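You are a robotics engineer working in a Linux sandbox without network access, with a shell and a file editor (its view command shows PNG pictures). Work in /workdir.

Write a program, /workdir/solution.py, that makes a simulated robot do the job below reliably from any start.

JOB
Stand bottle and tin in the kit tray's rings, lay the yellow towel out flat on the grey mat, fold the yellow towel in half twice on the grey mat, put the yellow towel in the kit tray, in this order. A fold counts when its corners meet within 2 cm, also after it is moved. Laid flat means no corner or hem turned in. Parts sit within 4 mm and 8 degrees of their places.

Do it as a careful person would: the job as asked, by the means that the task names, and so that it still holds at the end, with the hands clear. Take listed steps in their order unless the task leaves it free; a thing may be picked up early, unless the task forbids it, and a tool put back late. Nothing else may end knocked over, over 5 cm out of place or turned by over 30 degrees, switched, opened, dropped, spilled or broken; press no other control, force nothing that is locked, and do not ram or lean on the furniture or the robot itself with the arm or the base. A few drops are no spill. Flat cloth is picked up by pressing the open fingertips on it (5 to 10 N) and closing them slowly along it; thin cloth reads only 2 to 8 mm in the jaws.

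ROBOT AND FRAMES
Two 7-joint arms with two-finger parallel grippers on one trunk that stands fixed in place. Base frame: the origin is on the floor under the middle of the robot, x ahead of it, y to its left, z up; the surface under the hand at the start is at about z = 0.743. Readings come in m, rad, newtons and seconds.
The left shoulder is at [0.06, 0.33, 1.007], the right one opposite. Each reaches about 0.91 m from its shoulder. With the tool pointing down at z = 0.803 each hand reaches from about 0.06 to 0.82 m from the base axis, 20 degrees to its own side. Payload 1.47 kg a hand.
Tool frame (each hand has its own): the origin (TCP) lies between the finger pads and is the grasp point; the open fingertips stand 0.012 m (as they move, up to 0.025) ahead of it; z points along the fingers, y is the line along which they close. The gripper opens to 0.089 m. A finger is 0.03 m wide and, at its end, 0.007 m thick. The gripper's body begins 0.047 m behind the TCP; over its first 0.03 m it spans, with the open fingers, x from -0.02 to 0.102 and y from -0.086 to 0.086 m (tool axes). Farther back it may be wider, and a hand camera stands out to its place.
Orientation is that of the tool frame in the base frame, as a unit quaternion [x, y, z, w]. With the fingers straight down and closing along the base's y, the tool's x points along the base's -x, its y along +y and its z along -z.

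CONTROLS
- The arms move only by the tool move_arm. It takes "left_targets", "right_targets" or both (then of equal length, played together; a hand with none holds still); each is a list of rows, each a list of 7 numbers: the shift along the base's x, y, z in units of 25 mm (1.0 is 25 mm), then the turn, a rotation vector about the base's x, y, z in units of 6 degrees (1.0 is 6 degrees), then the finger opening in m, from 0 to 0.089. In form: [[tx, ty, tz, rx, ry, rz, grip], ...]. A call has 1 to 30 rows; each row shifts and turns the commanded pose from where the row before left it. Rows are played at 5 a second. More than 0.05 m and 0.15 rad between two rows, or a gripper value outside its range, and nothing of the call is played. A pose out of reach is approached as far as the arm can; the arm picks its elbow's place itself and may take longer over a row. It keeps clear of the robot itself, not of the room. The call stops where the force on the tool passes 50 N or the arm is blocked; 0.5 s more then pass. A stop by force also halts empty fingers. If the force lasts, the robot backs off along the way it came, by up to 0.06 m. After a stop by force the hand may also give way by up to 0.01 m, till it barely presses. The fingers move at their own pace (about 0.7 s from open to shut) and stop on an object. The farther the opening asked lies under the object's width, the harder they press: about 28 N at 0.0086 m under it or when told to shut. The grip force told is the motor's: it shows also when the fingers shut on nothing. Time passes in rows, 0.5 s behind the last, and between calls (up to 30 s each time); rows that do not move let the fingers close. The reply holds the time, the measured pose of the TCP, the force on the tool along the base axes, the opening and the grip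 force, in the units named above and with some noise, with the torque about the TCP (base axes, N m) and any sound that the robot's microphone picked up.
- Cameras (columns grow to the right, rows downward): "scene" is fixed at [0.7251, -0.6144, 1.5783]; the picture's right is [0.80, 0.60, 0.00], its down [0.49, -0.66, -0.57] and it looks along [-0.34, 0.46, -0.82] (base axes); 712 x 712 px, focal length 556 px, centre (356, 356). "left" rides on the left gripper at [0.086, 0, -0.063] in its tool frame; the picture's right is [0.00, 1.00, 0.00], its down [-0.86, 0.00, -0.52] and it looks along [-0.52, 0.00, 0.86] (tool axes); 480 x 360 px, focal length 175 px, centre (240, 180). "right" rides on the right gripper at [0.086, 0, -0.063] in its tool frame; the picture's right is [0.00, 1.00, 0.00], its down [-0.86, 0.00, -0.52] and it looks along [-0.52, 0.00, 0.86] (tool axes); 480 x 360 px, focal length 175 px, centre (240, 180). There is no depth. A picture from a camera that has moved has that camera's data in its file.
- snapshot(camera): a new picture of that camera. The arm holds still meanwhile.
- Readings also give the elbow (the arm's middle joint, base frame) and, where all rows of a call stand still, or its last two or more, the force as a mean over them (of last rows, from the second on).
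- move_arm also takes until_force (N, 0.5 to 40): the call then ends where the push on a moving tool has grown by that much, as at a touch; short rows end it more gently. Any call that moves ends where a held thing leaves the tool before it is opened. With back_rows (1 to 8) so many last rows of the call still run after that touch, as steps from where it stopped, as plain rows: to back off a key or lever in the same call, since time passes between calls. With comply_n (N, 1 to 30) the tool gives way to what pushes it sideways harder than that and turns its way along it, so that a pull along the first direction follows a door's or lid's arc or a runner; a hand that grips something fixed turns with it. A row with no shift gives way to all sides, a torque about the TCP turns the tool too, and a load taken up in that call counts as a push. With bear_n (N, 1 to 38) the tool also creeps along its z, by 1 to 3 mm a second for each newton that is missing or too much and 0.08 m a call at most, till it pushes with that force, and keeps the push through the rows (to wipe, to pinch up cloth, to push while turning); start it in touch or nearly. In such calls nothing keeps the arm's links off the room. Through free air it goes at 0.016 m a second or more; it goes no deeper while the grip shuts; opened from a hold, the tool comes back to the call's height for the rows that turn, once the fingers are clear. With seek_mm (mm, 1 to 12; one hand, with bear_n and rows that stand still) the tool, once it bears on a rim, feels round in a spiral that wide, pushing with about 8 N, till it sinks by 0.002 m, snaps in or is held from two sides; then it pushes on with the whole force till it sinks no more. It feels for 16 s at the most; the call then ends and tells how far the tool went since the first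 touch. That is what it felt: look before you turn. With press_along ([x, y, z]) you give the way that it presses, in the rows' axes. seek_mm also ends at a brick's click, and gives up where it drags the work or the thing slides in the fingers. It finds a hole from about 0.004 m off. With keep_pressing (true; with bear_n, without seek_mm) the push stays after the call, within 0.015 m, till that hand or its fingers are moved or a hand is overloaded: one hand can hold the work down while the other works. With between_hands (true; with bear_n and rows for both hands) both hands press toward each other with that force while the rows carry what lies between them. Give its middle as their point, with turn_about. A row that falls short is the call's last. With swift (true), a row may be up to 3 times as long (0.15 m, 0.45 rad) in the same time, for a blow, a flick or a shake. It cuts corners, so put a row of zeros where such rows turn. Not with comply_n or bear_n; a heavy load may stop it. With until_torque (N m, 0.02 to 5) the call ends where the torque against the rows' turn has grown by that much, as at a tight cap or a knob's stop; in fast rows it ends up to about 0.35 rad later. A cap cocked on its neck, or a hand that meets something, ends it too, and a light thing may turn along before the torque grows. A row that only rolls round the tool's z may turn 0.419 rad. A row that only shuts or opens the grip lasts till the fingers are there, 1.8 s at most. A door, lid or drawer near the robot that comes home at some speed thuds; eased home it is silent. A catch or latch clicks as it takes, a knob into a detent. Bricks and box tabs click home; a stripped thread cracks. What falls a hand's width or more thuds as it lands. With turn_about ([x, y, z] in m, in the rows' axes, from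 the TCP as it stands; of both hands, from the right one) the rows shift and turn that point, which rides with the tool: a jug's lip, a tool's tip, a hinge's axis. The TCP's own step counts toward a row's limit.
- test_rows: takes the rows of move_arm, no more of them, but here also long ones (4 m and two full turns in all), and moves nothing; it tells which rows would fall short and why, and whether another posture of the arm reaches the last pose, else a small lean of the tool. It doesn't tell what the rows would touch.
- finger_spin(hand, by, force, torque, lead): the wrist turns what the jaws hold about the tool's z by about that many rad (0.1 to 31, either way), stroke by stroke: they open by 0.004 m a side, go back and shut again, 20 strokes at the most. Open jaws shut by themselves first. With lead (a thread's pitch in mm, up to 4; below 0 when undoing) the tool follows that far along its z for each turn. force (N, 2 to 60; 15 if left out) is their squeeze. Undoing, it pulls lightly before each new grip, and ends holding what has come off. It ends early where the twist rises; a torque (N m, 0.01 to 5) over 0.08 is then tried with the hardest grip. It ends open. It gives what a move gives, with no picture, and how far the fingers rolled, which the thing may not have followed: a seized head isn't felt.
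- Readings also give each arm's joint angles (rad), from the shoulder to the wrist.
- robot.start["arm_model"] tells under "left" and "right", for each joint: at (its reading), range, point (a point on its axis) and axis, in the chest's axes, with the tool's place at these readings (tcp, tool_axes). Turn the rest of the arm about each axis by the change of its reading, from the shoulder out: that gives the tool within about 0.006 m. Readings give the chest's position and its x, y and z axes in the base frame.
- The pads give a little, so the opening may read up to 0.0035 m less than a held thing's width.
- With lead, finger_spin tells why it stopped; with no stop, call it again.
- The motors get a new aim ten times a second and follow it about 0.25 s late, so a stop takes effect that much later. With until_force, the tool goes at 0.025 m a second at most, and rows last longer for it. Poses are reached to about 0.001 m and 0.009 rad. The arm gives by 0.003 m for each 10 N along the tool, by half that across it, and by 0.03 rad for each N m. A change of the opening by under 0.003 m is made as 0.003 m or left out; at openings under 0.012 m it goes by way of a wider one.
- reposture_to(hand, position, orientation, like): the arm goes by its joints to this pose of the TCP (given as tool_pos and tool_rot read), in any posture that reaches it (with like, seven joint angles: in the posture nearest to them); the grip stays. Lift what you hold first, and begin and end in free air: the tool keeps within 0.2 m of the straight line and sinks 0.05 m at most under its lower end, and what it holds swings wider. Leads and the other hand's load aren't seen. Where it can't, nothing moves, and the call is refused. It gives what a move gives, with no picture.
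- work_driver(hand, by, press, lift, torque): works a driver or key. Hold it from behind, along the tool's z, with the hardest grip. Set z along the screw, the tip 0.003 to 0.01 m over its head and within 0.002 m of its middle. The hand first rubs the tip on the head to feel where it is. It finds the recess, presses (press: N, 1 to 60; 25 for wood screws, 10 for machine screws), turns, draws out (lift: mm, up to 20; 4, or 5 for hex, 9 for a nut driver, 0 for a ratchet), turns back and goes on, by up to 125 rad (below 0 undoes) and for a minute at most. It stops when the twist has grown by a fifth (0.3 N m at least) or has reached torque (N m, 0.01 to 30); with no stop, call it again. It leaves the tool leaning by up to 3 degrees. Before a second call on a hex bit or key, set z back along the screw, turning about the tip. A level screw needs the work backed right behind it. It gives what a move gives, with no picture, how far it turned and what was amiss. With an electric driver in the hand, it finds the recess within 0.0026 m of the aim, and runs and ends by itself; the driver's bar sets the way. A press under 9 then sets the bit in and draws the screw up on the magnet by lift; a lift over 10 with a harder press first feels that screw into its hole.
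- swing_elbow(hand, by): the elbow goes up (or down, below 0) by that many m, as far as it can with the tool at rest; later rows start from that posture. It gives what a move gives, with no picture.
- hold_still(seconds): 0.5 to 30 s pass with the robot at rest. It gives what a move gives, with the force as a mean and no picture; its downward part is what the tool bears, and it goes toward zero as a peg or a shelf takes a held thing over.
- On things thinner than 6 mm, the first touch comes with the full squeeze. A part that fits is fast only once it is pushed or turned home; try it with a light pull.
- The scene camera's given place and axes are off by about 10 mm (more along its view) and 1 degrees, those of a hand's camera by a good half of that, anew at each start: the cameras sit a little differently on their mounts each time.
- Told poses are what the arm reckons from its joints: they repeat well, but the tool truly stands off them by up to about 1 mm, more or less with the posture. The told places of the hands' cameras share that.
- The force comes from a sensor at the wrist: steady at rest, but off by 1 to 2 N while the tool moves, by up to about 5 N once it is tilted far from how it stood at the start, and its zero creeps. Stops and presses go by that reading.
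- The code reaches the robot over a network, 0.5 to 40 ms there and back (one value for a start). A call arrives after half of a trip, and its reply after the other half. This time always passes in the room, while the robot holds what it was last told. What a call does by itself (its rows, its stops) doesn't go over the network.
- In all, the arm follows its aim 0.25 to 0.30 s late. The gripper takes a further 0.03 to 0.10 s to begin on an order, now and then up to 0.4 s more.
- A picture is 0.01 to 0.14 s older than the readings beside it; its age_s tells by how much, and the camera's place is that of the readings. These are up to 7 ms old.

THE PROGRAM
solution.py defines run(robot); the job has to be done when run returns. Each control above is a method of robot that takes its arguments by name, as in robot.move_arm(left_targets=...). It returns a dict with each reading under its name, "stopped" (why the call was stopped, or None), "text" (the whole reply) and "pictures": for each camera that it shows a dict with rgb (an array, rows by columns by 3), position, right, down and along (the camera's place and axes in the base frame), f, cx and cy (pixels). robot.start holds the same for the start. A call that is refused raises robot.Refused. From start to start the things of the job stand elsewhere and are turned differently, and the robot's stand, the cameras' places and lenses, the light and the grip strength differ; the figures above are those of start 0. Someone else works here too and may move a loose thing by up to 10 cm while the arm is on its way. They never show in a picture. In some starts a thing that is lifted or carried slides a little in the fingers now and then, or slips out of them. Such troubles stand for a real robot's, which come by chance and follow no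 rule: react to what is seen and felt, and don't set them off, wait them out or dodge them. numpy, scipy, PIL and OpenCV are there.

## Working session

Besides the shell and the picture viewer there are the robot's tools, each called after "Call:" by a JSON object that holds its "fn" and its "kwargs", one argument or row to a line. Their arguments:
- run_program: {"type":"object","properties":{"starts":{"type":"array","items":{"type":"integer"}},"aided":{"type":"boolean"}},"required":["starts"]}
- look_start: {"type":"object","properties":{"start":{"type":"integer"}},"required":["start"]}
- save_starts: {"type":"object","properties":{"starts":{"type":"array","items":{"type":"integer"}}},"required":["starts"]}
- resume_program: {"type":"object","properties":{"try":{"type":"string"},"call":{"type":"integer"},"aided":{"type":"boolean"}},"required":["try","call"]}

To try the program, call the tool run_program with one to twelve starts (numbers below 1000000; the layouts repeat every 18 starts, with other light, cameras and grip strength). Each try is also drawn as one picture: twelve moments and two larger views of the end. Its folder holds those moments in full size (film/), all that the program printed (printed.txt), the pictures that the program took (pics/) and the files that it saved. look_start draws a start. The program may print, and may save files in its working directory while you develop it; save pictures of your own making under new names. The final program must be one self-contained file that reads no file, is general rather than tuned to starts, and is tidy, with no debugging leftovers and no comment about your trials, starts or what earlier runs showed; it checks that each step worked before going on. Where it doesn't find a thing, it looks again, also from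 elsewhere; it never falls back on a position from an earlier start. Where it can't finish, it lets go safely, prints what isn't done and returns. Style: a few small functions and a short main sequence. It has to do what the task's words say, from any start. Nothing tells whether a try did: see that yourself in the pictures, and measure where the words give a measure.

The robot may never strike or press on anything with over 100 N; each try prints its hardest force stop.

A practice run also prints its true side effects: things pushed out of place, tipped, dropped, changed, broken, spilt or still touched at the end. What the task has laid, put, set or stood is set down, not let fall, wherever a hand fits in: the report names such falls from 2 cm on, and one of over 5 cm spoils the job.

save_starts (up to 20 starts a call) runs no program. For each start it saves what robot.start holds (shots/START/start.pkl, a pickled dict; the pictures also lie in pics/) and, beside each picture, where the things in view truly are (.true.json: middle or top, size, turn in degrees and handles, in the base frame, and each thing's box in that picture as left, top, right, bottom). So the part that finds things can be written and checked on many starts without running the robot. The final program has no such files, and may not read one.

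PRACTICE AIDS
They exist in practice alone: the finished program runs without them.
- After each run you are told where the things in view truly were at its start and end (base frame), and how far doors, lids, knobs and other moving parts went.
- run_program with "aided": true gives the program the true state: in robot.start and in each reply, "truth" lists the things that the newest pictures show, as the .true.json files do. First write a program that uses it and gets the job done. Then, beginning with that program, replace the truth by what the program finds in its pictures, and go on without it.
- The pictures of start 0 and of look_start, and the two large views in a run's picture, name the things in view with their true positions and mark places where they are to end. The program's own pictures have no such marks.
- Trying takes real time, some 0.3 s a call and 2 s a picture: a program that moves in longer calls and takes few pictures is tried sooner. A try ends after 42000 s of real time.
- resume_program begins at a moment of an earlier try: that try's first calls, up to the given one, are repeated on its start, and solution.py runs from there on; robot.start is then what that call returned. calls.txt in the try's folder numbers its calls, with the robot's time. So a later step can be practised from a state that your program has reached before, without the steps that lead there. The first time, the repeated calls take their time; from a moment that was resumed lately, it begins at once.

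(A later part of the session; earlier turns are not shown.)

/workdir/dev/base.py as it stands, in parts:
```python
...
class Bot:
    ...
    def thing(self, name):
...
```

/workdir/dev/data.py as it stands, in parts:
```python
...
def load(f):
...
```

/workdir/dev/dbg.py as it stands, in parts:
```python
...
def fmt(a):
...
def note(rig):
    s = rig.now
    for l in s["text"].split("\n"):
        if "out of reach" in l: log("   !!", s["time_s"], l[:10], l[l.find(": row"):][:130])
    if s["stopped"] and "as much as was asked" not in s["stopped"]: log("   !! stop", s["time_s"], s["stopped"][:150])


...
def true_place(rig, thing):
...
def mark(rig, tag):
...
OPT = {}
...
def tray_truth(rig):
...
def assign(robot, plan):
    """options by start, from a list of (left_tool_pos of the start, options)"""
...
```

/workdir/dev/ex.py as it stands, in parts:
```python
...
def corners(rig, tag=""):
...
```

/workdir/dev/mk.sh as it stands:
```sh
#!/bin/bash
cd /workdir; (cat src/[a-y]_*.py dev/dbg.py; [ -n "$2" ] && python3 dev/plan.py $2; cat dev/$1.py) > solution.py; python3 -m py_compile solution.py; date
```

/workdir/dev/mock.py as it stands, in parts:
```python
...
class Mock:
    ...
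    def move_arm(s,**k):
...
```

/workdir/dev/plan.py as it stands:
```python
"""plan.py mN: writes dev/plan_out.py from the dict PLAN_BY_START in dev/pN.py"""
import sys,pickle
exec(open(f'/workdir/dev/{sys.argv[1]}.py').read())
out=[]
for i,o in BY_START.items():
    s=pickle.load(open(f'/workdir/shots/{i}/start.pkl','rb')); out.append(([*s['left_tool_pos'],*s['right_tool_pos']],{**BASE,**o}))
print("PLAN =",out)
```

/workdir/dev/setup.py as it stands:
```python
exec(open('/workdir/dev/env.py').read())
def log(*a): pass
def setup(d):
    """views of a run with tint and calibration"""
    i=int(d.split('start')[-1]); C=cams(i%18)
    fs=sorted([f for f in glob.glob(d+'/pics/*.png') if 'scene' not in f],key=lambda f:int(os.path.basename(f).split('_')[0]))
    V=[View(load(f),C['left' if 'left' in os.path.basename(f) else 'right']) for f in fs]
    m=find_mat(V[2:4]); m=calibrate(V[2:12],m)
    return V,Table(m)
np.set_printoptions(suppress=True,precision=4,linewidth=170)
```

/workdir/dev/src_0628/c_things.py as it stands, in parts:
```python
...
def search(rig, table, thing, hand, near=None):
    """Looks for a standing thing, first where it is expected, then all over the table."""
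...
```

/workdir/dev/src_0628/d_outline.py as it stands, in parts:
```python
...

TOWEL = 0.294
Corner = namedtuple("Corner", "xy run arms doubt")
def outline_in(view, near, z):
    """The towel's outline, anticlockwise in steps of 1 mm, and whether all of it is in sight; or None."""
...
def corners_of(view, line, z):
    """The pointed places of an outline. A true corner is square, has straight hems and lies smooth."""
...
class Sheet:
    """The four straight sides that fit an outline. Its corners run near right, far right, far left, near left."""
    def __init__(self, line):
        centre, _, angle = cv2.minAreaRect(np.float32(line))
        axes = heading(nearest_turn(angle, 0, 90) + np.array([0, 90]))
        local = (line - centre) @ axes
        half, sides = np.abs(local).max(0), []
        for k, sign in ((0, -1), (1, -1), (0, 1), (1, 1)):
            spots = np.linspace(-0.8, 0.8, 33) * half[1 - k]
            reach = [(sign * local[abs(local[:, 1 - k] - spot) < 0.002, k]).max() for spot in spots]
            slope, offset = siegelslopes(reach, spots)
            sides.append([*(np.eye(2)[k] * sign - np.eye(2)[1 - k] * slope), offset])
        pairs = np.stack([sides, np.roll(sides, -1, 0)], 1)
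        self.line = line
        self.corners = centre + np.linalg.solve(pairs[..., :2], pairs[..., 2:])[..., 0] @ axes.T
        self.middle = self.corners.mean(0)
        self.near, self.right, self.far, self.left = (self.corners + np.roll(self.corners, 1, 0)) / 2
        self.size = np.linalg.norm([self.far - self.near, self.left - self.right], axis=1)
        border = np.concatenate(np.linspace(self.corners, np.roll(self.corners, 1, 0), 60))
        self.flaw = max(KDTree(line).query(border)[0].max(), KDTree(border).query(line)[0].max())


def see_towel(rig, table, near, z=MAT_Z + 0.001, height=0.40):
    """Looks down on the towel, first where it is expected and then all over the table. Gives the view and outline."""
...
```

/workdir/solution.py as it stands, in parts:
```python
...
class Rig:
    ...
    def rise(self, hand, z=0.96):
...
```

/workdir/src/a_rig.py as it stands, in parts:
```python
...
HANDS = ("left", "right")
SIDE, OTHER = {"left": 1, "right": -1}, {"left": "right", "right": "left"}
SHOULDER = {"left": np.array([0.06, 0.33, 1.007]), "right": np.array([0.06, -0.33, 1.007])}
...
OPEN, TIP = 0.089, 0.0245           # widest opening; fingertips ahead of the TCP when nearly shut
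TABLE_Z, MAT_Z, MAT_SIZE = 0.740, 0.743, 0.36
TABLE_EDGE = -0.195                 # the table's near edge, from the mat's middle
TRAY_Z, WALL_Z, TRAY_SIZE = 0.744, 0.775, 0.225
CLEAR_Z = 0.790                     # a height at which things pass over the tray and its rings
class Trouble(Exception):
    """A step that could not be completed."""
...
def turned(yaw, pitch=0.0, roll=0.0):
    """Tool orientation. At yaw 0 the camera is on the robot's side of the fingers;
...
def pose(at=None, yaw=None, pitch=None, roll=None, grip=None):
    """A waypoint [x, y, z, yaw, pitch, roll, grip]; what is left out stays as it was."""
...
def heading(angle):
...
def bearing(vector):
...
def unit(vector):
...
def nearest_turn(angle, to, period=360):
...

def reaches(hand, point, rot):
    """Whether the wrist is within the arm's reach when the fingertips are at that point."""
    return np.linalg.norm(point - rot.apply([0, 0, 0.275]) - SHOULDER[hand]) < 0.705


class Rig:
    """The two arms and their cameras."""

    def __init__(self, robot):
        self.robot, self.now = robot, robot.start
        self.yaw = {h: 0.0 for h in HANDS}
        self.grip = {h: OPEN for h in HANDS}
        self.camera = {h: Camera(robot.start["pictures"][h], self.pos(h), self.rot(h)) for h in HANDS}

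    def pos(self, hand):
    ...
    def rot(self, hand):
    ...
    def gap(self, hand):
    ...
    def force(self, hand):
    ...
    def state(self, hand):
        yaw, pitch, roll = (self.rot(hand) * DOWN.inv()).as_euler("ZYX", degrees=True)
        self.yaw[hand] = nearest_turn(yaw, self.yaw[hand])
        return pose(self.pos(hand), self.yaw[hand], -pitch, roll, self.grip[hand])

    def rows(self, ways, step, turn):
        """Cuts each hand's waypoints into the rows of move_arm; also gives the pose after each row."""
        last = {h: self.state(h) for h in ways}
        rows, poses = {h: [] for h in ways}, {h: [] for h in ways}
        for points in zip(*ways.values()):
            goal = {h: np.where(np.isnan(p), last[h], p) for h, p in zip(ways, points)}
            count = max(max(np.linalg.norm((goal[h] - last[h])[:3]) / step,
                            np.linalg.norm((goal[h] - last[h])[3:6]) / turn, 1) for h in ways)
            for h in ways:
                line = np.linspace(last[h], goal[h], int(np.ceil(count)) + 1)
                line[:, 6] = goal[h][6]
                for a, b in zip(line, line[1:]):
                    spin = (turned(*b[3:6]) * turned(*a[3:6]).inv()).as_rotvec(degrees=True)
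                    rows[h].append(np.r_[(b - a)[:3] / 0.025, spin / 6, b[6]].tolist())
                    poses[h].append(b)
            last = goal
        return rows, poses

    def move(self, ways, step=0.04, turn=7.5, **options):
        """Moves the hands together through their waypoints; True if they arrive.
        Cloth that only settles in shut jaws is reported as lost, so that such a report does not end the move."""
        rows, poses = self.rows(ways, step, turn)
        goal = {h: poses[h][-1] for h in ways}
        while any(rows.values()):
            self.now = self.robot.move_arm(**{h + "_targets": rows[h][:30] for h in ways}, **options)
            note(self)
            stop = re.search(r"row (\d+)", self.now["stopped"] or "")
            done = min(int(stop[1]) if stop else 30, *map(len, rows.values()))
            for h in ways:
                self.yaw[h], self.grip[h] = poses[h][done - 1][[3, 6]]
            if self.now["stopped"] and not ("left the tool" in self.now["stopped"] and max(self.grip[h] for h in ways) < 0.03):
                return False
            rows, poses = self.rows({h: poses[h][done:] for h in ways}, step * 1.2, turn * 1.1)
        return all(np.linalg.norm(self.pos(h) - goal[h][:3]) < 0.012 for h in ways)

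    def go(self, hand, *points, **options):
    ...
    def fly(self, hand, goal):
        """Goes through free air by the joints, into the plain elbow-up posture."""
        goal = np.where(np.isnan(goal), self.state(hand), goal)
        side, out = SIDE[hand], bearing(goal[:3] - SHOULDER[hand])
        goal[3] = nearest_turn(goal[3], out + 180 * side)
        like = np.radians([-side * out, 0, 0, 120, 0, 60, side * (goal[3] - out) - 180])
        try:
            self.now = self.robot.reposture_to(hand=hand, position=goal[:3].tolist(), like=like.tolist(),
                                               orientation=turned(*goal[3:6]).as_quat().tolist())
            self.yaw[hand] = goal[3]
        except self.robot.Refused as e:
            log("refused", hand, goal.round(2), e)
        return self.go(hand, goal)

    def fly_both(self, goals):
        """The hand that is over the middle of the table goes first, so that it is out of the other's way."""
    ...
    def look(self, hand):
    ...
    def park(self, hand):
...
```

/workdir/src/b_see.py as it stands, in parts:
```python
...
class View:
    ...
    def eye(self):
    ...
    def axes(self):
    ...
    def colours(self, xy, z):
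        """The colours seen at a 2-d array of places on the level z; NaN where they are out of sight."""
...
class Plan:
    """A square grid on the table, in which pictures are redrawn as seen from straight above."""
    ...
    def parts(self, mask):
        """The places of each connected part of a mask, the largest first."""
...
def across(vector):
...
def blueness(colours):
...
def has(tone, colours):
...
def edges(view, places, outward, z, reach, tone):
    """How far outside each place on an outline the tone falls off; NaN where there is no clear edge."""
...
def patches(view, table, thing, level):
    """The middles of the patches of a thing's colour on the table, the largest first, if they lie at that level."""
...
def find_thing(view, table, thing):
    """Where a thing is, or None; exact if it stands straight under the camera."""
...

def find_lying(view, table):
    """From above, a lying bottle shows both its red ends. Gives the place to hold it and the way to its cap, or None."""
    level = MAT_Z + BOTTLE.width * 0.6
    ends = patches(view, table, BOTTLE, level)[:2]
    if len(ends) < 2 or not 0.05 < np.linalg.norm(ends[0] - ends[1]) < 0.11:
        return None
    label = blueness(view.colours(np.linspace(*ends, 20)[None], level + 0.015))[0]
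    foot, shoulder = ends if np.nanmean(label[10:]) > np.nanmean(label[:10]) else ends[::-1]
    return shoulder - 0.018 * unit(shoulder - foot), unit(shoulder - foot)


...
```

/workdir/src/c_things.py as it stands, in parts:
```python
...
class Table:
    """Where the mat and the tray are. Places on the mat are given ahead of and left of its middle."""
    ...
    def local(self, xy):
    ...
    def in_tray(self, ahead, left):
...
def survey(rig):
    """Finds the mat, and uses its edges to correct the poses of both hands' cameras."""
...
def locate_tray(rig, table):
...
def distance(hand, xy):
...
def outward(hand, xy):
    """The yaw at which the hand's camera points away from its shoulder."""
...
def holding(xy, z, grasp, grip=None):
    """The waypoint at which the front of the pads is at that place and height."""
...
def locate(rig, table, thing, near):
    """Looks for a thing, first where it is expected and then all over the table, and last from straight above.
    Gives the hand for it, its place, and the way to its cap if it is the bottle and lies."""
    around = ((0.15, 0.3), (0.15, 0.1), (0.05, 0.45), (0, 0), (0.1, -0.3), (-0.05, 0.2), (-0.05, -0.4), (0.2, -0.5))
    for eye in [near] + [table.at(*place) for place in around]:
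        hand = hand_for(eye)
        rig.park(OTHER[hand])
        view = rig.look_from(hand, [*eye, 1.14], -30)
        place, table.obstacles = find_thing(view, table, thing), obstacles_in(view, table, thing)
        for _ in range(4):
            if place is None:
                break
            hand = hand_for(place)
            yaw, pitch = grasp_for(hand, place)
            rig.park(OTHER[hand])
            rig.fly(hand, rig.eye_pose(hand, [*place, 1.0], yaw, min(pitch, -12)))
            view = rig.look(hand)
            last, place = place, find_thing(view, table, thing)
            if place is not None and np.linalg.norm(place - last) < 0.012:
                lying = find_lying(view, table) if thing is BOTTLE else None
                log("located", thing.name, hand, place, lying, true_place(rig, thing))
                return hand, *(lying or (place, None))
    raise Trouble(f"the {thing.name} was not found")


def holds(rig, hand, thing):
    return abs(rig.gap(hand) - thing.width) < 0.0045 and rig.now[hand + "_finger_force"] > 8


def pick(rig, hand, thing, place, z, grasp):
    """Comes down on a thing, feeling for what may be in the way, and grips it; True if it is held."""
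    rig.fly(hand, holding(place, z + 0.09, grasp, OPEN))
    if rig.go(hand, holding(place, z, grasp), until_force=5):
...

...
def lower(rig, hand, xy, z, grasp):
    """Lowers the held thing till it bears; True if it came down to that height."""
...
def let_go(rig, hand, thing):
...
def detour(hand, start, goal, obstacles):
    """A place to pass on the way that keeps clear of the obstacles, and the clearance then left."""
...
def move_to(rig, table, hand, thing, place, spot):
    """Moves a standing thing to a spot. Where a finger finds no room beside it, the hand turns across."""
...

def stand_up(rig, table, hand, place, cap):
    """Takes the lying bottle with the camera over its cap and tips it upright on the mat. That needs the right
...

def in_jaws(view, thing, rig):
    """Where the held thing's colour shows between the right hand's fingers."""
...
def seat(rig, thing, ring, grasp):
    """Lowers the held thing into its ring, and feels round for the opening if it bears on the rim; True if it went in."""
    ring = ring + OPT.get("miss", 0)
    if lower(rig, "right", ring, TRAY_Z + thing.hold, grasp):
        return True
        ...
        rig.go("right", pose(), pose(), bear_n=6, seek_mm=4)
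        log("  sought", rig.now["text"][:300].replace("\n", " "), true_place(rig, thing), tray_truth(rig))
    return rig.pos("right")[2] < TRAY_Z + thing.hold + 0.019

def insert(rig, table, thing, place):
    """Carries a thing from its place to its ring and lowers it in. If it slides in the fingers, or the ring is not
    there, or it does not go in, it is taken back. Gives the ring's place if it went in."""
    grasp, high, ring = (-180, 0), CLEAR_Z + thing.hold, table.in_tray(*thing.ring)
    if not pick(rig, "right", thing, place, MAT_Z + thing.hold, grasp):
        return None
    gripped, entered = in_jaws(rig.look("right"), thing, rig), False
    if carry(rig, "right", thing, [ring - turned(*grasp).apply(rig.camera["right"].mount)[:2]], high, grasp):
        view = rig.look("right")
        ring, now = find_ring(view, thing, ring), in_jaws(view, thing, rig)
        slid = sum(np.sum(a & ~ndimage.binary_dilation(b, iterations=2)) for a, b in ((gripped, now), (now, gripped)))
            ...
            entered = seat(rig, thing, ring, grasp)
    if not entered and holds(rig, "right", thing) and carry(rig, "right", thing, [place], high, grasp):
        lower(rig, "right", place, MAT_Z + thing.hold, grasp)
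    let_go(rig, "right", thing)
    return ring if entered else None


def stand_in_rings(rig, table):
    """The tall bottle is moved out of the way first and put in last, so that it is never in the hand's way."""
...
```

```bash
cd /workdir && cp -r src src_071 && python3 - <<'EOF'
import re
def sub(s,a,b):
    assert s.count(a)==1,(s.count(a),a); return s.replace(a,b)
def cut(s,a,b,new):
    i=s.index(a); j=s.index(b,i) if b else len(s); return s[:i]+new+s[j:]

p='src/a_rig.py'; s=open(p).read()
s=cut(s,'def reaches(','class Rig','''def reaches(hand, point, rot):
    """Whether the wrist is within the arm's reach when the fingertips are at that point."""
    x, y, z = point - rot.apply([0, 0, 0.2715]) - SHOULDER[hand]
    return np.hypot(np.hypot(x, y) - 0.076, z) < 0.63


''')
s=sub(s,"        self.yaw = {h: 0.0 for h in HANDS}\n","")
s=sub(s,'''        self.yaw[hand] = nearest_turn(yaw, self.yaw[hand])
        return pose(self.pos(hand), self.yaw[hand], -pitch, roll, self.grip[hand])''','''        return pose(self.pos(hand), yaw, -pitch, roll, self.grip[hand])''')
s=sub(s,'''            count = max(''','''            for h in ways:
                goal[h][3] = nearest_turn(goal[h][3], last[h][3])
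            count = max(''')
s=cut(s,"        while any(rows.values()):","        return all(np.linalg.norm(self.pos(h) - goal",'''        for _ in range(6):
            self.now = self.robot.move_arm(**{h + "_targets": rows[h][:30] for h in ways}, **options)
            note(self)
            stopped = self.now["stopped"] or ""
            row = re.search(r"row (\\d+)", stopped)
            done = min(int(row[1]) if row else 30, *map(len, rows.values()))
            self.grip.update({h: poses[h][done - 1][6] for h in ways})
            if stopped and not ("left the tool" in stopped and max(self.grip[h] for h in ways) < 0.03):
                return False
            rows, poses = self.rows({h: poses[h][done:] for h in ways}, step * 1.2, turn * 1.1)
            if not any(rows.values()):
                break
''')
s=sub(s,'''            self.yaw[hand] = goal[3]
        except self.robot.Refused as e:
            log("refused", hand, goal.round(2), e)
''','''        except self.robot.Refused as e:
            log("refused", hand, goal.round(2), e)
            pass
''')
open(p,'w').write(s)

p='src/b_see.py'; s=open(p).read()
s=cut(s,'def find_lying(',None,'''def bottle_lying(view, table, place):
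    """From above, a lying bottle shows both its red ends. Gives the place to hold it and the way to its cap, or None."""
    level = MAT_Z + BOTTLE.width * 0.6
    ends = patches(view, table, BOTTLE, level)[:2]
    if len(ends) < 2 or not 0.05 < np.linalg.norm(ends[0] - ends[1]) < 0.11:
        return None
    label = blueness(view.colours(np.linspace(*ends, 20)[None], level + 0.015))[0]
    foot, shoulder = ends if np.nanmean(label[10:]) > np.nanmean(label[:10]) else ends[::-1]
    return shoulder - 0.018 * unit(shoulder - foot), unit(shoulder - foot)


def tin_lying(view, table, place):
    """A standing tin shows the letters on its lid, a lying one the lid's seam. Gives the place to hold it and the way
    to its lid, or None. If it stands on its lid, any way will do to turn it onto its side."""
    plan = Plan(place, 0.09, 0.001)
    blue = has(blueness, view.colours(plan.xy, MAT_Z + TIN.top))
    body = ndimage.binary_fill_holes(blue)
    log("  tin", np.sum(body & ~blue), cv2.minAreaRect(np.float32(plan.parts(ndimage.binary_opening(body, iterations=3))[0]))[1])
    if np.sum(body & ~blue) > 50:
        return None
    _, size, angle = cv2.minAreaRect(np.float32(plan.parts(ndimage.binary_opening(body, iterations=3))[0]))
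    if min(size) > 0.051:
        return place, heading(-90)
    way = heading(angle + 90 * (size[1] < size[0]))
    strip = place + Plan([0, 0], 0.0371, 0.001).xy @ [way, across(way)]
    shade = np.median(view.colours(strip, MAT_Z + 0.052).sum(-1), 1)
    seam = ndimage.grey_closing(shade, 7) - shade
    log("  seam", seam[6:13].max(), seam[25:32].max())
    lid = way if seam[25:32].max() > seam[6:13].max() else -way
    return place + 0.008 * lid, lid


# hold, top (its widest rim as seen from above): heights over its foot. patch: the least area of its colour, in mm2.
# spot: where it waits on the mat. ring: its ring's place from the tray's middle. rim: the height of that ring's top.
Thing = namedtuple("Thing", "name width hold top tone patch lying spot ring ring_radius rim")
BOTTLE = Thing("bottle", 0.044, 0.074, 0.092, redness, 150, bottle_lying, (-0.08, -0.03), (0.1455, -0.045), 0.026, 0.779)
TIN = Thing("tin", 0.055, 0.030, 0.039, blueness, 900, tin_lying, (0.09, 0.03), (0.1455, 0.055), 0.0325, 0.756)
''')
open(p,'w').write(s)

p='src/c_things.py'; s=open(p).read()
s=sub(s,"Gives the hand for it, its place, and the way to its cap if it is the bottle and lies.","Gives the hand for it, its place, and the way to its top if it lies.")
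s=sub(s,"lying = find_lying(view, table) if thing is BOTTLE else None","lying = thing.lying(view, table, place)")
s=sub(s,"    return abs(rig.gap(hand) - thing.width) < 0.0045 and","    return -0.0045 < rig.gap(hand) - thing.width < 0.0015 and")
s=sub(s,'''def pick(rig, hand, thing, place, z, grasp):''','''def pick(rig, hand, thing, place, z, grasp, opening=OPEN):''')
s=sub(s,"holding(place, z + 0.09, grasp, OPEN))","holding(place, z + 0.09, grasp, opening))")
s=cut(s,"def stand_up(","def in_jaws(",'''def stand_up(rig, table, hand, thing, place, top):
    """Takes a lying thing with the camera over its top and tips it upright on the mat. That needs the right hand,
    leaning toward that top; otherwise the thing is only laid where this hand can take it so."""
    ahead = outward(hand, place)
    yaw = ahead + np.clip(nearest_turn(bearing(top) + 180 - ahead, 0), -168, 168)
    pitches = (25, 0, -20, -40) if hand == "right" else (0, -20, 25, -40)
    pitch = next((p for p in pitches if reaches(hand, [*place, 0.8], turned(yaw, p))), 25)
    spot, last_yaw, tip = (TIN.spot, -100, 90) if (hand, pitch) == ("right", 25) else (thing.spot, 90, 0)
    spot = table.at(*spot)

    def tipped(xy, lowest, yaw, angle):
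        return xy, lowest + heading(angle) @ [thing.width / 2, thing.hold], (yaw, pitch - angle)

    if pick(rig, hand, thing, *tipped(place, MAT_Z, yaw, 0), thing.width + 0.022):
        path = ((place, CLEAR_Z, yaw, 0), ((place + spot) / 2, CLEAR_Z, ahead, tip * 0.3),
                (spot, CLEAR_Z, last_yaw, tip * 0.6), (spot, MAT_Z + 0.02, last_yaw, tip))
        rig.go(hand, *[holding(*tipped(*point)) for point in path], step=0.025, turn=6)
        log("  tipped", tip, pitch, true_place(rig, thing))
        if holds(rig, hand, thing):
            lower(rig, hand, *tipped(spot, MAT_Z - 0.004, last_yaw, tip))
        let_go(rig, hand, thing)


def fetch(rig, table, thing, near, leeway):
    """Sees to it that a thing stands on the mat, in the right hand's reach and near its spot; gives its exact place."""
    spot = table.at(*thing.spot)
    for _ in range(12):
        hand, place, top = locate(rig, table, thing, near)
        off, handy = np.linalg.norm(place - spot), distance("right", place) < 0.69 and abs(table.local(place)).max() < 0.15
        if top is not None:
            stand_up(rig, table, hand, thing, place, top)
        elif off < 0.035 or off < leeway and handy and KDTree(table.obstacles).query(place)[0] > 0.06:
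            return place
        else:
            move_to(rig, table, hand, thing, place, spot)
        near = rig.pos(hand)[:2]
    raise Trouble(f"the {thing.name} could not be brought to the mat")


''')
s=sub(s,'''    ring = ring + OPT.get("miss", 0)
''','')
s=sub(s,'''rig.now["text"][:300].replace("\\n", " "), ''','')
s=sub(s,"it is taken back. Gives the ring's place if it went in.","it is taken back. True if it went in.")
s=sub(s,'''    if not pick(rig, "right", thing, place, MAT_Z + thing.hold, grasp):
        return None''','''    if not pick(rig, "right", thing, place, MAT_Z + thing.hold, grasp):
        return False''')
s=sub(s,"    return ring if entered else None","    return entered")
s=cut(s,"def stand_in_rings(",None,'''def stand_in_ring(rig, table, thing, near):
    for _ in range(12):
        locate_tray(rig, table)
        entered = insert(rig, table, thing, fetch(rig, table, thing, near, MAT_SIZE))
        near = rig.pos("right")[:2]
        if entered:
            _, place, top = locate(rig, table, thing, near)
            locate_tray(rig, table)
            if top is None and np.linalg.norm(place - table.in_tray(*thing.ring)) < 0.01:
                return
    raise Trouble(f"the {thing.name} is not in its ring")


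def stand_in_rings(rig, table):
    """The tall bottle is moved out of the way first and put in last, so that it is never in the hand's way."""
    stock = np.array([0.68, 0.22])
    waiting = fetch(rig, table, BOTTLE, stock, 0)
    stand_in_ring(rig, table, TIN, stock)
    stand_in_ring(rig, table, BOTTLE, waiting)
''')
open(p,'w').write(s)

p='src/d_outline.py'; s=open(p).read()
s=sub(s,"TOWEL = 0.294","TOWEL = 0.298")
s=sub(s,'''        border = np''','''        self.sides = np.linalg.norm(self.corners - np.roll(self.corners, 1, 0), axis=1)
        border = np''')
open(p,'w').write(s)
EOF
cat > src/e_towel.py <<'EOF'
# ---------------------------------------------------------------- holding the towel

def leaning(yaw, lean):
    """The yaw, pitch and roll that swing the fingertips by the lean along the base's x and y."""
    return yaw, *np.dot(lean, heading([yaw, yaw + 90]))


def tips(hand, xy, z, yaw, grip=None, lean=(0, 0), way=None):
    """The waypoint that puts the fingertips at a place. Where the arm is too short for it, the hand leans
    further, along the given way or else away from its shoulder."""
    out = np.asarray(xy) - SHOULDER[hand][:2]
    way = unit(out) if way is None else way * np.sign(way @ out)
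    for more in range(0, 50, 2):
        angles = leaning(yaw, lean + more * way)
        if reaches(hand, [*xy, z], turned(*angles)):
            break
    return pose(np.array([*xy, z]) - turned(*angles).apply([0, 0, TIP]), *angles, grip)


def shifted(rig, hand, xy=(0, 0), z=0.0, grip=None):
    return pose(rig.pos(hand) + [*xy, z], grip=grip)


def has_cloth(rig, hands, layers=1):
    return all(rig.gap(h) > 0.0022 * layers - 0.0012 for h in hands)


def bearing_down(rig, ways, push, **options):
    return rig.move(ways, bear_n=push, press_along=[0, 0, -1], **options)


def touch_down(rig, spots, grip):
    """Presses both fingertips of each hand on the cloth. spots: hand -> (place, yaw)."""
    def at(z):
        return {h: [tips(h, xy, z, yaw, grip, way=heading(yaw))] for h, (xy, yaw) in spots.items()}

    if not rig.move(at(0.785), step=0.03):
        return False
    rig.move(at(0.747), until_force=6)
    bearing_down(rig, {h: [pose()] * 4 for h in spots}, 7)
    return True


def shutting(opening):
    return [pose(grip=g) for g in (*np.linspace(opening, 0.013, 4)[1:], 0, 0)]


def pinch(rig, spots, opening=0.04):
    """Presses the open fingertips on the cloth and shuts them slowly; True if all the hands hold it."""
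    for width in (opening, opening + 0.012):
        if not touch_down(rig, spots, width):
            return False
        bearing_down(rig, {h: shutting(width) for h in spots}, 7)
        log("pinch", [(h, rig.gap(h)) for h in spots])
        spots = {h: spot for h, spot in spots.items() if not has_cloth(rig, [h])}
        if not spots:
            return True
        rig.move({h: [shifted(rig, h, z=0.04)] for h in spots})
    return False


def withdraw(rig, *hands):
    """Opens the jaws a little and lifts the hands off the cloth."""
    rig.move({h: [pose(grip=0.03), shifted(rig, h, z=0.12)] for h in hands}, step=0.02)


class Hold:
    """Both hands holding the cloth, on a line that runs from the right hand to the left one."""

    def __init__(self, rig, splay=0):
        left, right = ((rig.pos(h) + rig.rot(h).apply([0, 0, TIP]))[:2] for h in HANDS)
        self.rig, self.splay = rig, splay
        self.middle, self.height, self.width = (left + right) / 2, MAT_Z, np.linalg.norm(left - right)
        self.line = nearest_turn(bearing(left - right), 90)
        self.yaws = {h: 180 * round((rig.state(h)[3] - self.line) / 180) for h in HANDS}

    def carry(self, path, line=None, step=0.03):
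        """Takes the middle of the line through places and heights."""
        self.line = self.line if line is None else line
        way, ways = heading(self.line + 90) if self.splay else None, {h: [] for h in HANDS}
        for self.middle, self.height in path:
            for h in HANDS:
                out = SIDE[h] * heading(self.line)
                ways[h].append(tips(h, self.middle + out * self.width / 2, self.height, self.yaws[h] + self.line,
                                    lean=-self.splay * out, way=way))
        self.rig.move(ways, step=step)

    def pull_taut(self):
        def tension():
            return (self.rig.force("right") - self.rig.force("left"))[:2] @ heading(self.line) / 2

        slack = tension()
        while self.width < 0.36 and tension() < slack + 1.0 and has_cloth(self.rig, HANDS):
            self.width += 0.006
            self.carry([(self.middle, self.height)])
        log("taut", self.width, tension() - slack)
        self.width -= 0.004

    def drape(self, end, way, line, run, layers):
        """Lifts the cloth till it hangs doubled, and draws it out on the mat with the fold leading.
        True if the hands held that many layers to the end."""
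        path = ((run, 0.17), (run - 0.02, 0.125), (run - 0.10, 0.06), (run - 0.15, 0.028), (0.02, 0.02), (0, 0.01))
        path = [(end - way * back, MAT_Z + height) for back, height in path]
        self.carry([(self.middle, 0.83), (self.middle, path[0][1])])
        self.carry(path[:1], line)
        log("gaps", self.rig.gap("left"), self.rig.gap("right"))
        self.carry(path[1:], step=0.025)
        return has_cloth(self.rig, HANDS, layers)


# ---------------------------------------------------------------- laying the towel flat

def choose_corners(line, corners, crumpled):
    """The two neighbouring corners that are most surely true ones and can be reached, as hand -> (corner, its two hems),
    and whether they will lead away from the robot (1) or toward it (-1). The hem on the crumpled side is shunned."""
    choices = []
    for a in corners:
        for b in corners:
            hem, span = (b.run - a.run) % (len(line) * 0.001), np.linalg.norm(a.xy - b.xy)
            for first, second in (HANDS, HANDS[::-1]):
                choice = {first: (a.xy, *a.arms), second: (b.xy, *b.arms[::-1])}
                askew = abs(nearest_turn(bearing(choice["left"][0] - choice["right"][0]), 90) - 90)
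                far = max(distance(h, choice[h][0]) for h in HANDS)
                if span > 0.1 and hem < len(line) * 0.0005 and askew < 110 and far < 0.74:
                    forward = 1 if first == "right" else -1
                    doubt = a.doubt + b.doubt + abs(hem - 0.28) / 0.04 + askew / 90 + 4 * (forward == crumpled) - forward / 4
                    choices.append((doubt, choice, forward))
    return min(choices, key=lambda choice: choice[0], default=(0, None, 0))[1:]


def corner_again(rig, hand, corner, hem, side):
    """Looks anew at a corner that may have been moved; gives it with its two hems."""
    view = rig.look(hand)
    line, _ = outline_in(view, corner, MAT_Z)
    near = [] if line is None else [c for c in corners_of(view, line, MAT_Z) if np.linalg.norm(c.xy - corner) < 0.09]
    if not near:
        return corner, hem, side
    best = min(near, key=lambda c: c.doubt + np.linalg.norm(c.xy - corner) / 0.02)
    log("again", best.xy - corner, best.doubt)
    return best.xy, *best.arms[::1 if hem @ across(side) < 0 else -1]


def take_corners(rig, table, choice):
    """Pinches one corner, draws it away to make room, and pinches the other. Gives the hold, or None."""
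    chord = nearest_turn(bearing(choice["left"][0] - choice["right"][0]), 90)
    first, second = HANDS if chord < 90 else HANDS[::-1]
    yaw, apart = chord + 180 * (first == "left"), SIDE[first] * heading(chord)

    def spot(corner, hem, side):
        place = corner + 0.014 * hem + 0.033 * side
        place += table.axes[:, 0] * max(0, TABLE_EDGE + 0.015 - table.local(place)[0])
        return place, yaw + np.clip(nearest_turn(bearing(across(side)) - chord, 0, 180), -40, 40)

    (place, turn), (other, _) = spot(*choice[first]), spot(*choice[second])
    room = max(0, 0.225 - np.linalg.norm(place - other))
    waiting = np.maximum(other - (room + 0.04) * apart, [0.22, -1])
    rig.fly_both({first: tips(first, place, 0.88, turn, OPEN), second: tips(second, waiting, 0.88, yaw, OPEN)})
    if not pinch(rig, {first: (place, turn)}, 0.042):
        return None
    place = place + room * apart
    rig.go(first, tips(first, place, 0.775, yaw), step=0.02)
    rig.go(second, tips(second, choice[second][0] - 0.01 * apart, 0.86, yaw))
    other, turn = spot(*corner_again(rig, second, *choice[second]))
    room = 0.21 - np.linalg.norm(place - other)
    if room > 0:
        rig.go(first, tips(first, place + room * apart, 0.775, yaw), step=0.02)
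    return Hold(rig) if pinch(rig, {second: (other, turn)}, 0.042) else None


def shake_out(rig, table, choice, forward):
    """Takes the towel by two corners, lets it hang and draws it out over the mat; True if it was taken.
    The held hem ends tucked under."""
    hold = take_corners(rig, table, choice)
    if hold:
        path = ((-0.17, 0.294), (-0.15, 0.252), (0.03, 0.072), (0.105, 0.052), (0.145, 0.024), (0.17, 0.01))
        hold.carry([(hold.middle, 0.86), (hold.middle, 1.03)])
        hold.carry([(table.at(-0.08 * forward, 0), 1.04)], table.turn + 90)
        hold.pull_taut()
        hold.carry([(table.at(ahead * forward, 0), MAT_Z + height) for ahead, height in path], step=0.025)
    withdraw(rig, *HANDS)
    return hold is not None


def pull_out(rig, table, line):
    """Takes the towel with one hand, clear of the tray's walls and the table's edge, and lays it on the mat anew."""
    grid = Plan(line.mean(0), 0.4, 0.01).xy.reshape(-1, 2)
    inside = [cv2.pointPolygonTest(np.float32(line), tuple(xy), True) for xy in grid]
    walls = abs(np.abs(grid - table.tray[:2]).max(1) - TRAY_SIZE / 2)
    place = grid[np.argmax(np.min([inside, walls, table.local(grid)[:, 0] - TABLE_EDGE], 0))]
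    hand = "left" if table.local(place)[1] > 0.05 else "right"
    yaw = 90 * SIDE[hand]
    rig.park(OTHER[hand])
    rig.fly(hand, tips(hand, place, 0.9, yaw, OPEN))
    if pinch(rig, {hand: (place, yaw)}):
        path = ((place, 1.0), (table.at(-0.12, 0), 1.0), (table.at(-0.1, 0), 0.9), (table.at(0.1, 0), 0.765))
        rig.go(hand, *[tips(hand, xy, z, yaw) for xy, z in path], step=0.03)
    withdraw(rig, hand)


def stroke(rig, table, sheet, forward):
    """Presses on both corners of the far (1) or near (-1) hem and draws the towel along, which unrolls the other hem."""
    left, right = sheet.corners[[2, 1] if forward > 0 else [3, 0]]
    way, along = forward * table.axes[:, 0], unit(left - right)
    hem = ((left + right) / 2 - table.middle) @ way
    hem = np.clip(hem + 2.2 * (TOWEL - sheet.size[0]), TOWEL / 2, 0.172)
    half = min(np.linalg.norm(left - right) + 0.02, TOWEL) / 2
    starts = {h: corner - 0.018 * way - SIDE[h] * 0.024 * along for h, corner in zip(HANDS, (left, right))}
    ends = {h: table.at(forward * (hem - 0.018), SIDE[h] * (half - 0.024)) for h in HANDS}
    poses = {h: tips(h, max(starts[h], ends[h], key=lambda xy: xy[0]), MAT_Z, table.turn + 90 + 180 * (h == "left"), 0.013, way=way)
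             for h in HANDS}

    def at(hand, z):
        return pose(np.array([*starts[hand], z]) - turned(*poses[hand][3:6]).apply([0, 0, TIP]), *poses[hand][3:])

    rig.fly_both({h: at(h, 0.83) for h in HANDS})
    rig.move({h: [at(h, 0.762)] for h in HANDS}, step=0.03)
    rig.move({h: [at(h, 0.745)] for h in HANDS}, until_force=6)
    bearing_down(rig, {h: [pose()] * 4 for h in HANDS}, 7)
    bearing_down(rig, {h: [shifted(rig, h, ends[h] - starts[h])] for h in HANDS}, 7, step=0.01)
    rig.move({h: [shifted(rig, h, z=0.12)] for h in HANDS}, step=0.03)


def lies_flat(table, sheet):
    log("flat?", sheet.sides, sheet.flaw, table.local(sheet.middle), bearing(sheet.far - sheet.near))
    return sheet.sides.min() > TOWEL - 0.009 and sheet.flaw < 0.008 and np.abs(table.local(sheet.corners)).max() < 0.182


def spread(rig, table, near, crumpled):
    """Shakes the towel out and strokes it till it lies flat on the mat; gives its sides."""
    shaken, misses = False, 0
    for _ in range(16):
        view, line = see_towel(rig, table, near)
        mark(rig, "seen")
        sheet, near = Sheet(line), table.middle
        if lies_flat(table, sheet):
            return sheet
        if shaken and sheet.size[0] > 0.235 and sheet.size[1] > 0.26 and sheet.flaw < 0.03:
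            log("STROKE")
            stroke(rig, table, sheet, -crumpled)
            shaken = False
            continue
        choice, forward = choose_corners(line, corners_of(view, line, MAT_Z), crumpled)
        if choice is None or misses == 2 or table.local(line)[:, 1].min() < -0.23:
            log("PULL")
            pull_out(rig, table, line)
            shaken, misses, crumpled = False, 0, 0
        else:
            log("SHAKE", [choice[h][0] for h in HANDS], forward)
            shaken, crumpled = shake_out(rig, table, choice, forward), forward
            misses = 0 if shaken else misses + 1
    raise Trouble("the towel does not lie flat")


# ---------------------------------------------------------------- folding and packing the towel

def fold_across(rig, table, sheet):
    """Lifts the flat towel by both ends of its middle line, so that it hangs doubled, and lays it down beside the tray."""
    line = bearing(sheet.left - sheet.right)
    spots = {h: (end - SIDE[h] * 0.014 * heading(line), line + 180 * (h == "left"))
             for h, end in zip(HANDS, (sheet.left, sheet.right))}
    fold = np.clip(max(table.tray[0] + TOWEL / 4, 0.47) - table.middle[0], 0, 0.12)
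    rig.fly_both({h: tips(h, xy, 0.88, yaw, 0.04) for h, (xy, yaw) in spots.items()})
    held = pinch(rig, spots) and Hold(rig).drape(table.at(fold, 0), table.axes[:, 0], table.turn + 90, 0.18, 1)
    withdraw(rig, *HANDS)
    return held


def hem_at(view, place, inward):
    """Where the towel's edge is, near a place."""
    places = place + np.linspace(-0.01, 0.01, 5)[:, None] * across(inward)
    offsets = edges(view, places, -inward[None], MAT_Z + 0.002, 0.01, yellowness)
    return place - inward * np.median(np.nan_to_num(offsets))


def fold_along(rig, table, sheet):
    """Lifts the doubled towel by its middle line. A pinch takes only the layer that it touches, so the left hand
    first pushes the upper hem back a little and then tips its fingers' corners onto the lower one."""
    way, opening = across(unit(sheet.right - sheet.left)), 0.034

    def corner_at(hand, xy, z, lean):
        inward, (back, up) = SIDE[hand] * way, 0.0125 * heading(lean)
        return tips(hand, xy + back * inward, z + up, bearing(way) + 180 * (hand == "right"), opening, lean * inward, across(way))

    def touch(hand, xy, lean):
        rig.go(hand, corner_at(hand, xy, 0.76, lean), step=0.02)
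        rig.go(hand, corner_at(hand, xy, 0.74, lean), until_force=3, step=0.004)

    rig.fly_both({"left": corner_at("left", sheet.near - 0.01 * way, 0.80, 0),
                  "right": corner_at("right", sheet.far + 0.03 * way, 0.84, 10)})
    hem = hem_at(rig.look("left"), sheet.near, way)
    corner = hem - OPT["out"] * way
    touch("left", corner, 0)
    for _ in range(3):
        short = (hem - corner) @ way + 0.0045
        log("short", short)
        if short < 0.001:
            break
        bearing_down(rig, {"left": [pose(), shifted(rig, "left", short * way)]}, 4, step=0.004)
        corner = (rig.pos("left") + rig.rot("left").apply([0.0125, 0, TIP]))[:2]
        hem = hem_at(rig.look("left"), corner, way)
    bearing_down(rig, {"left": [corner_at("left", corner, rig.pos("left")[2] - TIP - 0.001, 20)]}, 4, step=0.015, turn=4)
    rig.go("right", corner_at("right", sheet.far + 0.005 * way, 0.79, 10))
    touch("right", hem_at(rig.look("right"), sheet.far, -way), 10)
    bearing_down(rig, {h: [pose()] * 3 + shutting(opening) for h in HANDS}, 7)
    log("pinch", rig.gap("left"), rig.gap("right"))
    rig.look("left"); rig.look("right")  #D
    end = table.at(table.local(sheet.middle)[0], -0.10)
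    held = has_cloth(rig, HANDS, 2) and Hold(rig, 10).drape(end, -table.axes[:, 1], table.turn + 180, 0.24, 2)
    withdraw(rig, *HANDS)
    return held


def drag_to_tray(rig, table, sheet):
    """Nips the second fold and draws the towel over the tray's wall, so that it never hangs free.
    The finger on the towel stays where it is while the other one closes in."""
    locate_tray(rig, table)
    way, bite, opening = unit(sheet.left - sheet.right), 0.022, 0.031
    yaw, lean = bearing(way) + 90, 6 * way
    rig.fly("right", tips("right", sheet.right, 0.82, yaw, opening, lean))
    inner = hem_at(rig.look("right"), sheet.right, way) + bite * way
    rig.go("right", tips("right", inner - way * opening / 2, 0.77, yaw, lean=lean), step=0.02)
    rig.go("right", tips("right", inner - way * opening / 2, 0.742, yaw, lean=lean), until_force=2, step=0.004)
    rig.go("right", *[shifted(rig, "right", way * (opening - p[6]) / 2, 0, p[6]) for p in shutting(opening)])
    log("nip", rig.gap("right"), rig.pos("right"))
    rig.look("right")  #D
    held = has_cloth(rig, ["right"], 2)
    if held:
        end, along = table.in_tray(0, bite - TOWEL / 4), heading(table.tray[2] + 90)
        path = ((inner - 0.01 * way, 0.77), (inner - 0.05 * way, 0.795), (end + 0.17 * along, 0.795),
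                (end + 0.05 * along, 0.79), (end + 0.02 * along, 0.765), (end, 0.753))
        rig.go("right", *[tips("right", xy, z, table.tray[2] + 180) for xy, z in path], step=0.02)
    withdraw(rig, "right")
    return held


def is_neat(sheet, halves):
    """Whether the outline is that of the towel halved so often each way, with no layer standing out."""
    log("neat?", sheet.sides, sheet.flaw)
    return np.abs(sheet.size - TOWEL / np.array(halves)).max() < 0.011 and sheet.flaw < 0.011


def pack_towel(rig, table):
    """Spreads, folds and packs the towel; after a step that went wrong, it is spread out again."""
    near, crumpled = table.at(-0.05, 0.3), 0
    for _ in range(6):
        sheet = spread(rig, table, near, crumpled)
        for step, halves in ((fold_across, (2, 1)), (fold_along, (2, 2)), (drag_to_tray, (2, 2))):
            log("=====", step.__name__)
            held = step(rig, table, sheet)
            near = table.tray[:2] if step is drag_to_tray else table.at(-0.04, -0.01)
            sheet = Sheet(see_towel(rig, table, near, MAT_Z + 0.004, 0.3)[1])
            mark(rig, "RESULT")
            if not (is_neat(sheet, halves) and held):
                break
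        else:
            if np.abs(sheet.corners - table.tray[:2]).max() < TRAY_SIZE / 2:
                return
        near, crumpled = sheet.middle, 1
    raise Trouble("the towel is not folded neatly in the tray")


def set_down(rig):
    """Lowers what the hands still hold till it bears, and lets go."""
    hands = [h for h in HANDS if rig.grip[h] < rig.gap(h) - 0.001]
    if hands:
        rig.move({h: [pose([None, None, 0.77])] for h in hands}, until_force=4)
        rig.move({h: [pose(grip=OPEN), pose()] for h in hands})


def run(robot):
    rig = Rig(robot)
    dev_start(robot)  #D
    steps = {"bottle and tin are not both in their rings": stand_in_rings,
             "the towel is not spread, folded and packed": pack_towel}
    try:
        table = survey(rig)
        dev_prepare(rig, table)  #D
        for undone, step in list(steps.items()):
            step(rig, table)
            del steps[undone]
    except (Trouble, robot.Refused) as trouble:
        log("TROUBLE", trouble)
        print(f"Stopped, as {trouble}:", "; ".join(steps))
        set_down(rig)
    for hand in HANDS:
        rig.park(hand)
EOF
cat > /tmp/m.py <<'EOF'
exec(open('/workdir/dev/setup.py').read())
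R=[]
def log(*a):
    if a[0]=='  tin': R.append((a[1],*np.round(a[2],4)))
for d in sorted(glob.glob('/workdir/runs/071_*')+glob.glob('/workdir/runs/069_*')):
    V,T=setup(d); R.clear(); n=0
    for v in V[12:400]:
        if abs(v.eye[2]-1.0)<.012:
            p=find_thing(v,T,TIN)
            if p is not None and np.linalg.norm(p-v.eye[:2])<.02:
                r=tin_lying(v,T,p); n+=r is not None
    print(d[-11:],len(R),n,'letters',min(r[0] for r in R) if R else None,'size',min(min(r[1:]) for r in R) if R else None)
EOF
python3 /tmp/m.py 2>&1 | grep -v Warn; grep -h "^tray" runs/057_*/log.txt runs/069_*/log.txt | awk '{print $2,$3}' | uniq | head -40 | tr '\n' ' '
```

```text
/069_start0 5 0 letters 275 size 0.053
/069_start1 3 0 letters 250 size 0.053
069_start12 2 0 letters 267 size 0.0559
069_start13 3 0 letters 205 size 0.0537
/069_start2 5 0 letters 235 size 0.053
/069_start3 3 0 letters 244 size 0.0523
/069_start4 7 0 letters 228 size 0.053
/069_start6 3 0 letters 215 size 0.0537
/069_start7 3 0 letters 249 size 0.053
/069_start9 5 0 letters 247 size 0.053
/071_start0 8 0 letters 272 size 0.0523
/071_start1 4 0 letters 243 size 0.0523
071_start12 3 0 letters 239 size 0.053
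071_start13 6 0 letters 206 size 0.053
071_start14 0 0 letters None size None
/071_start2 6 0 letters 224 size 0.053
/071_start3 3 0 letters 238 size 0.053
/071_start4 4 0 letters 224 size 0.053
/071_start6 0 0 letters None size None
/071_start7 6 0 letters 252 size 0.053
/071_start8 2 0 letters 271 size 0.0559
/071_start9 12 1 letters 0 size 0.045
[.3493 -.412 [.4036 -.3633 [.4982 -.3125 [.5482 -.4622 [.4991 -.3625 [.5493 -.462 [.4501 -.314 [.4489 -.2617 [.3494 -.413 [.3497 -.4134 [.3497 -.4128 [.3503 -.4123 [.3992 -.363 [.3983 -.3633 [.4999 -.4124 [.4995 -.4126 [.549 -.413 [.55 -.4132 [.4988 -.312 [.4986 -.3124 [.4987 -.3119 [.5488 -.4621 [.5489 -.4619 [.499 -.3618 [.4991 -.3618 [.4986 -.3622 [.4986 -.3615 [.4984 -.362 [.4988 -.3617 [.4991 -.3618 [.548 -.4617 [.5484 -.4614 [.4494 -.3148 [.4486 -.3143 [.4497 -.3138 [.4482 -.2624 [.4472 -.2624 [.4478 -.2622 
```

```bash
cd /workdir && python3 - <<'EOF'
def sub(s,a,b):
    assert s.count(a)==1,(s.count(a),a); return s.replace(a,b)
p='src/b_see.py'; s=open(p).read(); s=sub(s,"~blue) > 50","~blue) > 90"); open(p,'w').write(s)
p='src/c_things.py'; s=open(p).read()
s=sub(s,'''    gripped, entered = in_jaws(rig.look("right"), thing, rig), False
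    if carry(rig, "right", thing, [ring - turned(*grasp).apply(rig.camera["right"].mount)[:2]], high, grasp):''','''    gripped, entered = in_jaws(rig.look("right"), thing, rig), False
    outlook = ring - turned(*grasp).apply(rig.camera["right"].mount)[:2]
    via, _ = detour("right", place, outlook, table.obstacles)
    if carry(rig, "right", thing, [via, outlook], high, grasp):''')
s=sub(s,'''carry(rig, "right", thing, [place], high, grasp):''','''carry(rig, "right", thing, [via, place], high, grasp):''')
open(p,'w').write(s)
p='dev/dbg.py'; s=open(p).read()
s=sub(s,'''    s = rig.now
    for l in''','''    s = rig.now
    if s["time_s"] > OPT.get("limit", 1000) and not OPT.get("over"):
        OPT["over"] = 1; raise Trouble("the watchdog ended it")
    if s["time_s"] > OPT.get("limit", 1000) + 40: raise RuntimeError("watchdog")
    for l in''')
s+='''

def dev_start(robot):
    if "BY_POSE" in globals() and BY_POSE: assign(robot, BY_POSE)
    else: OPT.update(BASE)
    if OPT.get("things_only"): globals()["pack_towel"] = lambda rig, table: None


def dev_prepare(rig, table):
    """practice only: lays a thing on its side"""
    log("mat", table.middle, table.turn, tray_truth(rig))
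    if OPT.get("lay"):
        name, spot, yaw, hand = OPT["lay"]
        thing = BOTTLE if name == "bottle" else TIN
        place = fetch(rig, table, BOTTLE, np.array([0.68, 0.22]), 0)
        if thing is TIN: place = fetch(rig, table, TIN, np.array([0.68, 0.22]), 0)
        rig.park(OTHER[hand])
        a = outward(hand, place)
        p0 = 10 if thing is TIN else 0
        if pick(rig, hand, thing, place, MAT_Z + thing.hold, (a if thing is BOTTLE else -100, p0)):
            g = (yaw, -55)
            rig.go(hand, holding(place, 0.85, (rig.state(hand)[3], 0)), holding(table.at(*spot), 0.85, (yaw, 0)), holding(table.at(*spot), 0.84, g))
            lower(rig, hand, table.at(*spot), MAT_Z + 0.02, g)
            rig.go(hand, pose(grip=OPEN), pose(), pose(), pose()); rig.rise(hand)
            log("LAID", true_place(rig, thing))
        if thing is TIN:
            stand_in_ring(rig, table, TIN, table.at(*spot)); globals()["stand_in_rings"] = lambda r, t: stand_in_ring(r, t, BOTTLE, t.at(*BOTTLE.spot))
'''
open(p,'w').write(s)
open('dev/plan.py','w').write('''import sys,pickle
exec(open(f'/workdir/dev/{sys.argv[1]}.py').read())
out=[]
for i,o in BY_START.items():
    s=pickle.load(open(f'/workdir/shots/{i}/start.pkl','rb')); out.append(([*s['left_tool_pos'],*s['right_tool_pos']],{**BASE,**o}))
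print("BASE =",BASE); print("BY_POSE =",out)
''')
open('dev/mk.sh','w').write('''#!/bin/bash
# mk.sh pN: dev build with the options of dev/pN.py
cd /workdir; (cat src/[a-y]_*.py dev/dbg.py; python3 dev/plan.py $1) > solution.py; python3 -m py_compile solution.py; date
''')
open('dev/final.py','w').write('''"""builds the final solution.py: src without the debug lines"""
import glob,re,sys
out=[]
for f in sorted(glob.glob('/workdir/src/[a-y]_*.py')):
    text=open(f).read().rstrip('\\n')+'\\n\\n\\n'
    out+=[l for l in text.split('\\n')[:-1] if not (re.match(r'\\s*(log|mark|note)\\(',l) or l.endswith('#D'))]
s='\\n'.join(out).rstrip('\\n').replace('Refused as e:','Refused:')+'\\n'
open(sys.argv[1] if len(sys.argv)>1 else '/workdir/solution.py','w').write(s)
print([w for w in ('OPT','log(','mark(','truth','true_place') if w in s], len(s.split('\\n')))
''')
open('dev/p2.py','w').write('''BASE=dict(out=0.007,things_only=1,limit=520)
BY_START={0:dict(lay=("bottle",(0.02,0.02),-140,"right")), 6:dict(lay=("bottle",(0.0,0.0),-290,"right")), 2:dict(lay=("bottle",(0.08,0.1),-40,"right")),
 9:dict(lay=("bottle",(0.17,0.15),140,"left")), 14:dict(lay=("bottle",(0.25,0.33),200,"left")), 4:dict(lay=("bottle",(-0.05,-0.13),-270,"right")),
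 1:dict(lay=("tin",(0.09,0.0),-110,"right")), 13:dict(lay=("tin",(-0.03,-0.3),-90,"right")), 7:dict(lay=("tin",(0.06,-0.1),-170,"right")), 5:dict(lay=("tin",(0.1,-0.12),-270,"right"))}
''')
EOF
ls shots; dev/mk.sh p2; cat > /tmp/t.py <<'EOF'
import sys,os; sys.path.insert(0,'/workdir/dev'); os.chdir('/tmp')
from mock import *
exec(open('/workdir/solution.py').read())
def log(*a): print(*[fmt(x) for x in a])
OPT.update(BASE); OPT['limit']=1e9
for i,mat in ((0,(.395,-.095)),(3,(.595,-.145)),(9,(.495,.055)),(2,(.545,.005)),(13,(.595,-.095))):
    m=Mock(i,mat); rig=Rig(m); T=Table(np.array([*mat,0.])); T.tray=np.array([mat[0]-.047,mat[1]-.318,0]); T.obstacles=np.array([[9.,9]])
    worst=[]
    old=m.move_arm
    def mv(**k):
        o=old(**k)
        for h in HANDS:
            x,y,z=m.p[h]-m.r[h].apply([0,0,.247])-SHOULDER[h]; worst.append(np.hypot(np.hypot(x,y)-.076,z))
        return o
    m.move_arm=mv
    def chk(n): print('   ##',i,n,round(max(worst),3)); worst.clear()
    for hand,th,top in (('right',BOTTLE,heading(30)),('left',BOTTLE,heading(200)),('right',TIN,heading(-90))):
        holds=lambda *a:True
        stand_up(rig,T,hand,th,T.at(-.05,0),top); chk('stand'+hand+th.name); rig.park(hand)
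    m.poly=(np.array([0,0]),np.array([.149,.149])); v,line=see_towel(rig,T,T.middle); sh=Sheet(line); worst.clear()
    for f in (1,-1):
        ch,fw=choose_corners(line,corners_of(v,line,MAT_Z),-f); shake_out(rig,T,ch,fw); chk(f'shake{fw}')
        m.poly=(np.array([f*.055,0]),np.array([.13,.149])); s2=Sheet(see_towel(rig,T,T.middle)[1]); worst.clear(); stroke(rig,T,s2,-f); chk('stroke')
        m.poly=(np.array([0,0]),np.array([.149,.149]))
    pull_out(rig,T,line); chk('pull')
    fold_across(rig,T,sh); chk('f1')
    m.poly=(np.array([-.047,0]),np.array([.075,.149])); sh=Sheet(see_towel(rig,T,T.middle)[1]); worst.clear(); has=has_cloth; has_cloth=lambda *a:True
    fold_along(rig,T,sh); chk('f2')
    m.poly=(np.array([-.047,-.025]),np.array([.075,.075])); sh=Sheet(see_towel(rig,T,T.middle)[1]); worst.clear(); locate_tray=lambda *a:None
    drag_to_tray(rig,T,sh); chk('drag'); has_cloth=has; set_down(rig)
EOF
python3 /tmp/t.py 2>&1 | grep "##\|Error\|line\|short" | tr '\n' ' ' | sed 's/   ##//g'
```

```text
0
1
10
11
12
13
14
15
16
17
2
3
4
5
6
7
8
9
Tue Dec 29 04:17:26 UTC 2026
 0 standrightbottle 0.423  0 standleftbottle 0.488  0 standrighttin 0.454  0 shake1 0.546  0 stroke 0.454  0 shake-1 0.527  0 stroke 0.505  0 pull 0.528  0 f1 0.454 short .0115 short -.0001  0 f2 0.502   File "/tmp/t.py", line 29, in <module>   File "<string>", line 780, in see_towel   File "<string>", line 720, in outline_in   File "<string>", line 815, in has_cloth   File "<string>", line 815, in <genexpr> AttributeError: 'function' object has no attribute 'gap' 
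```

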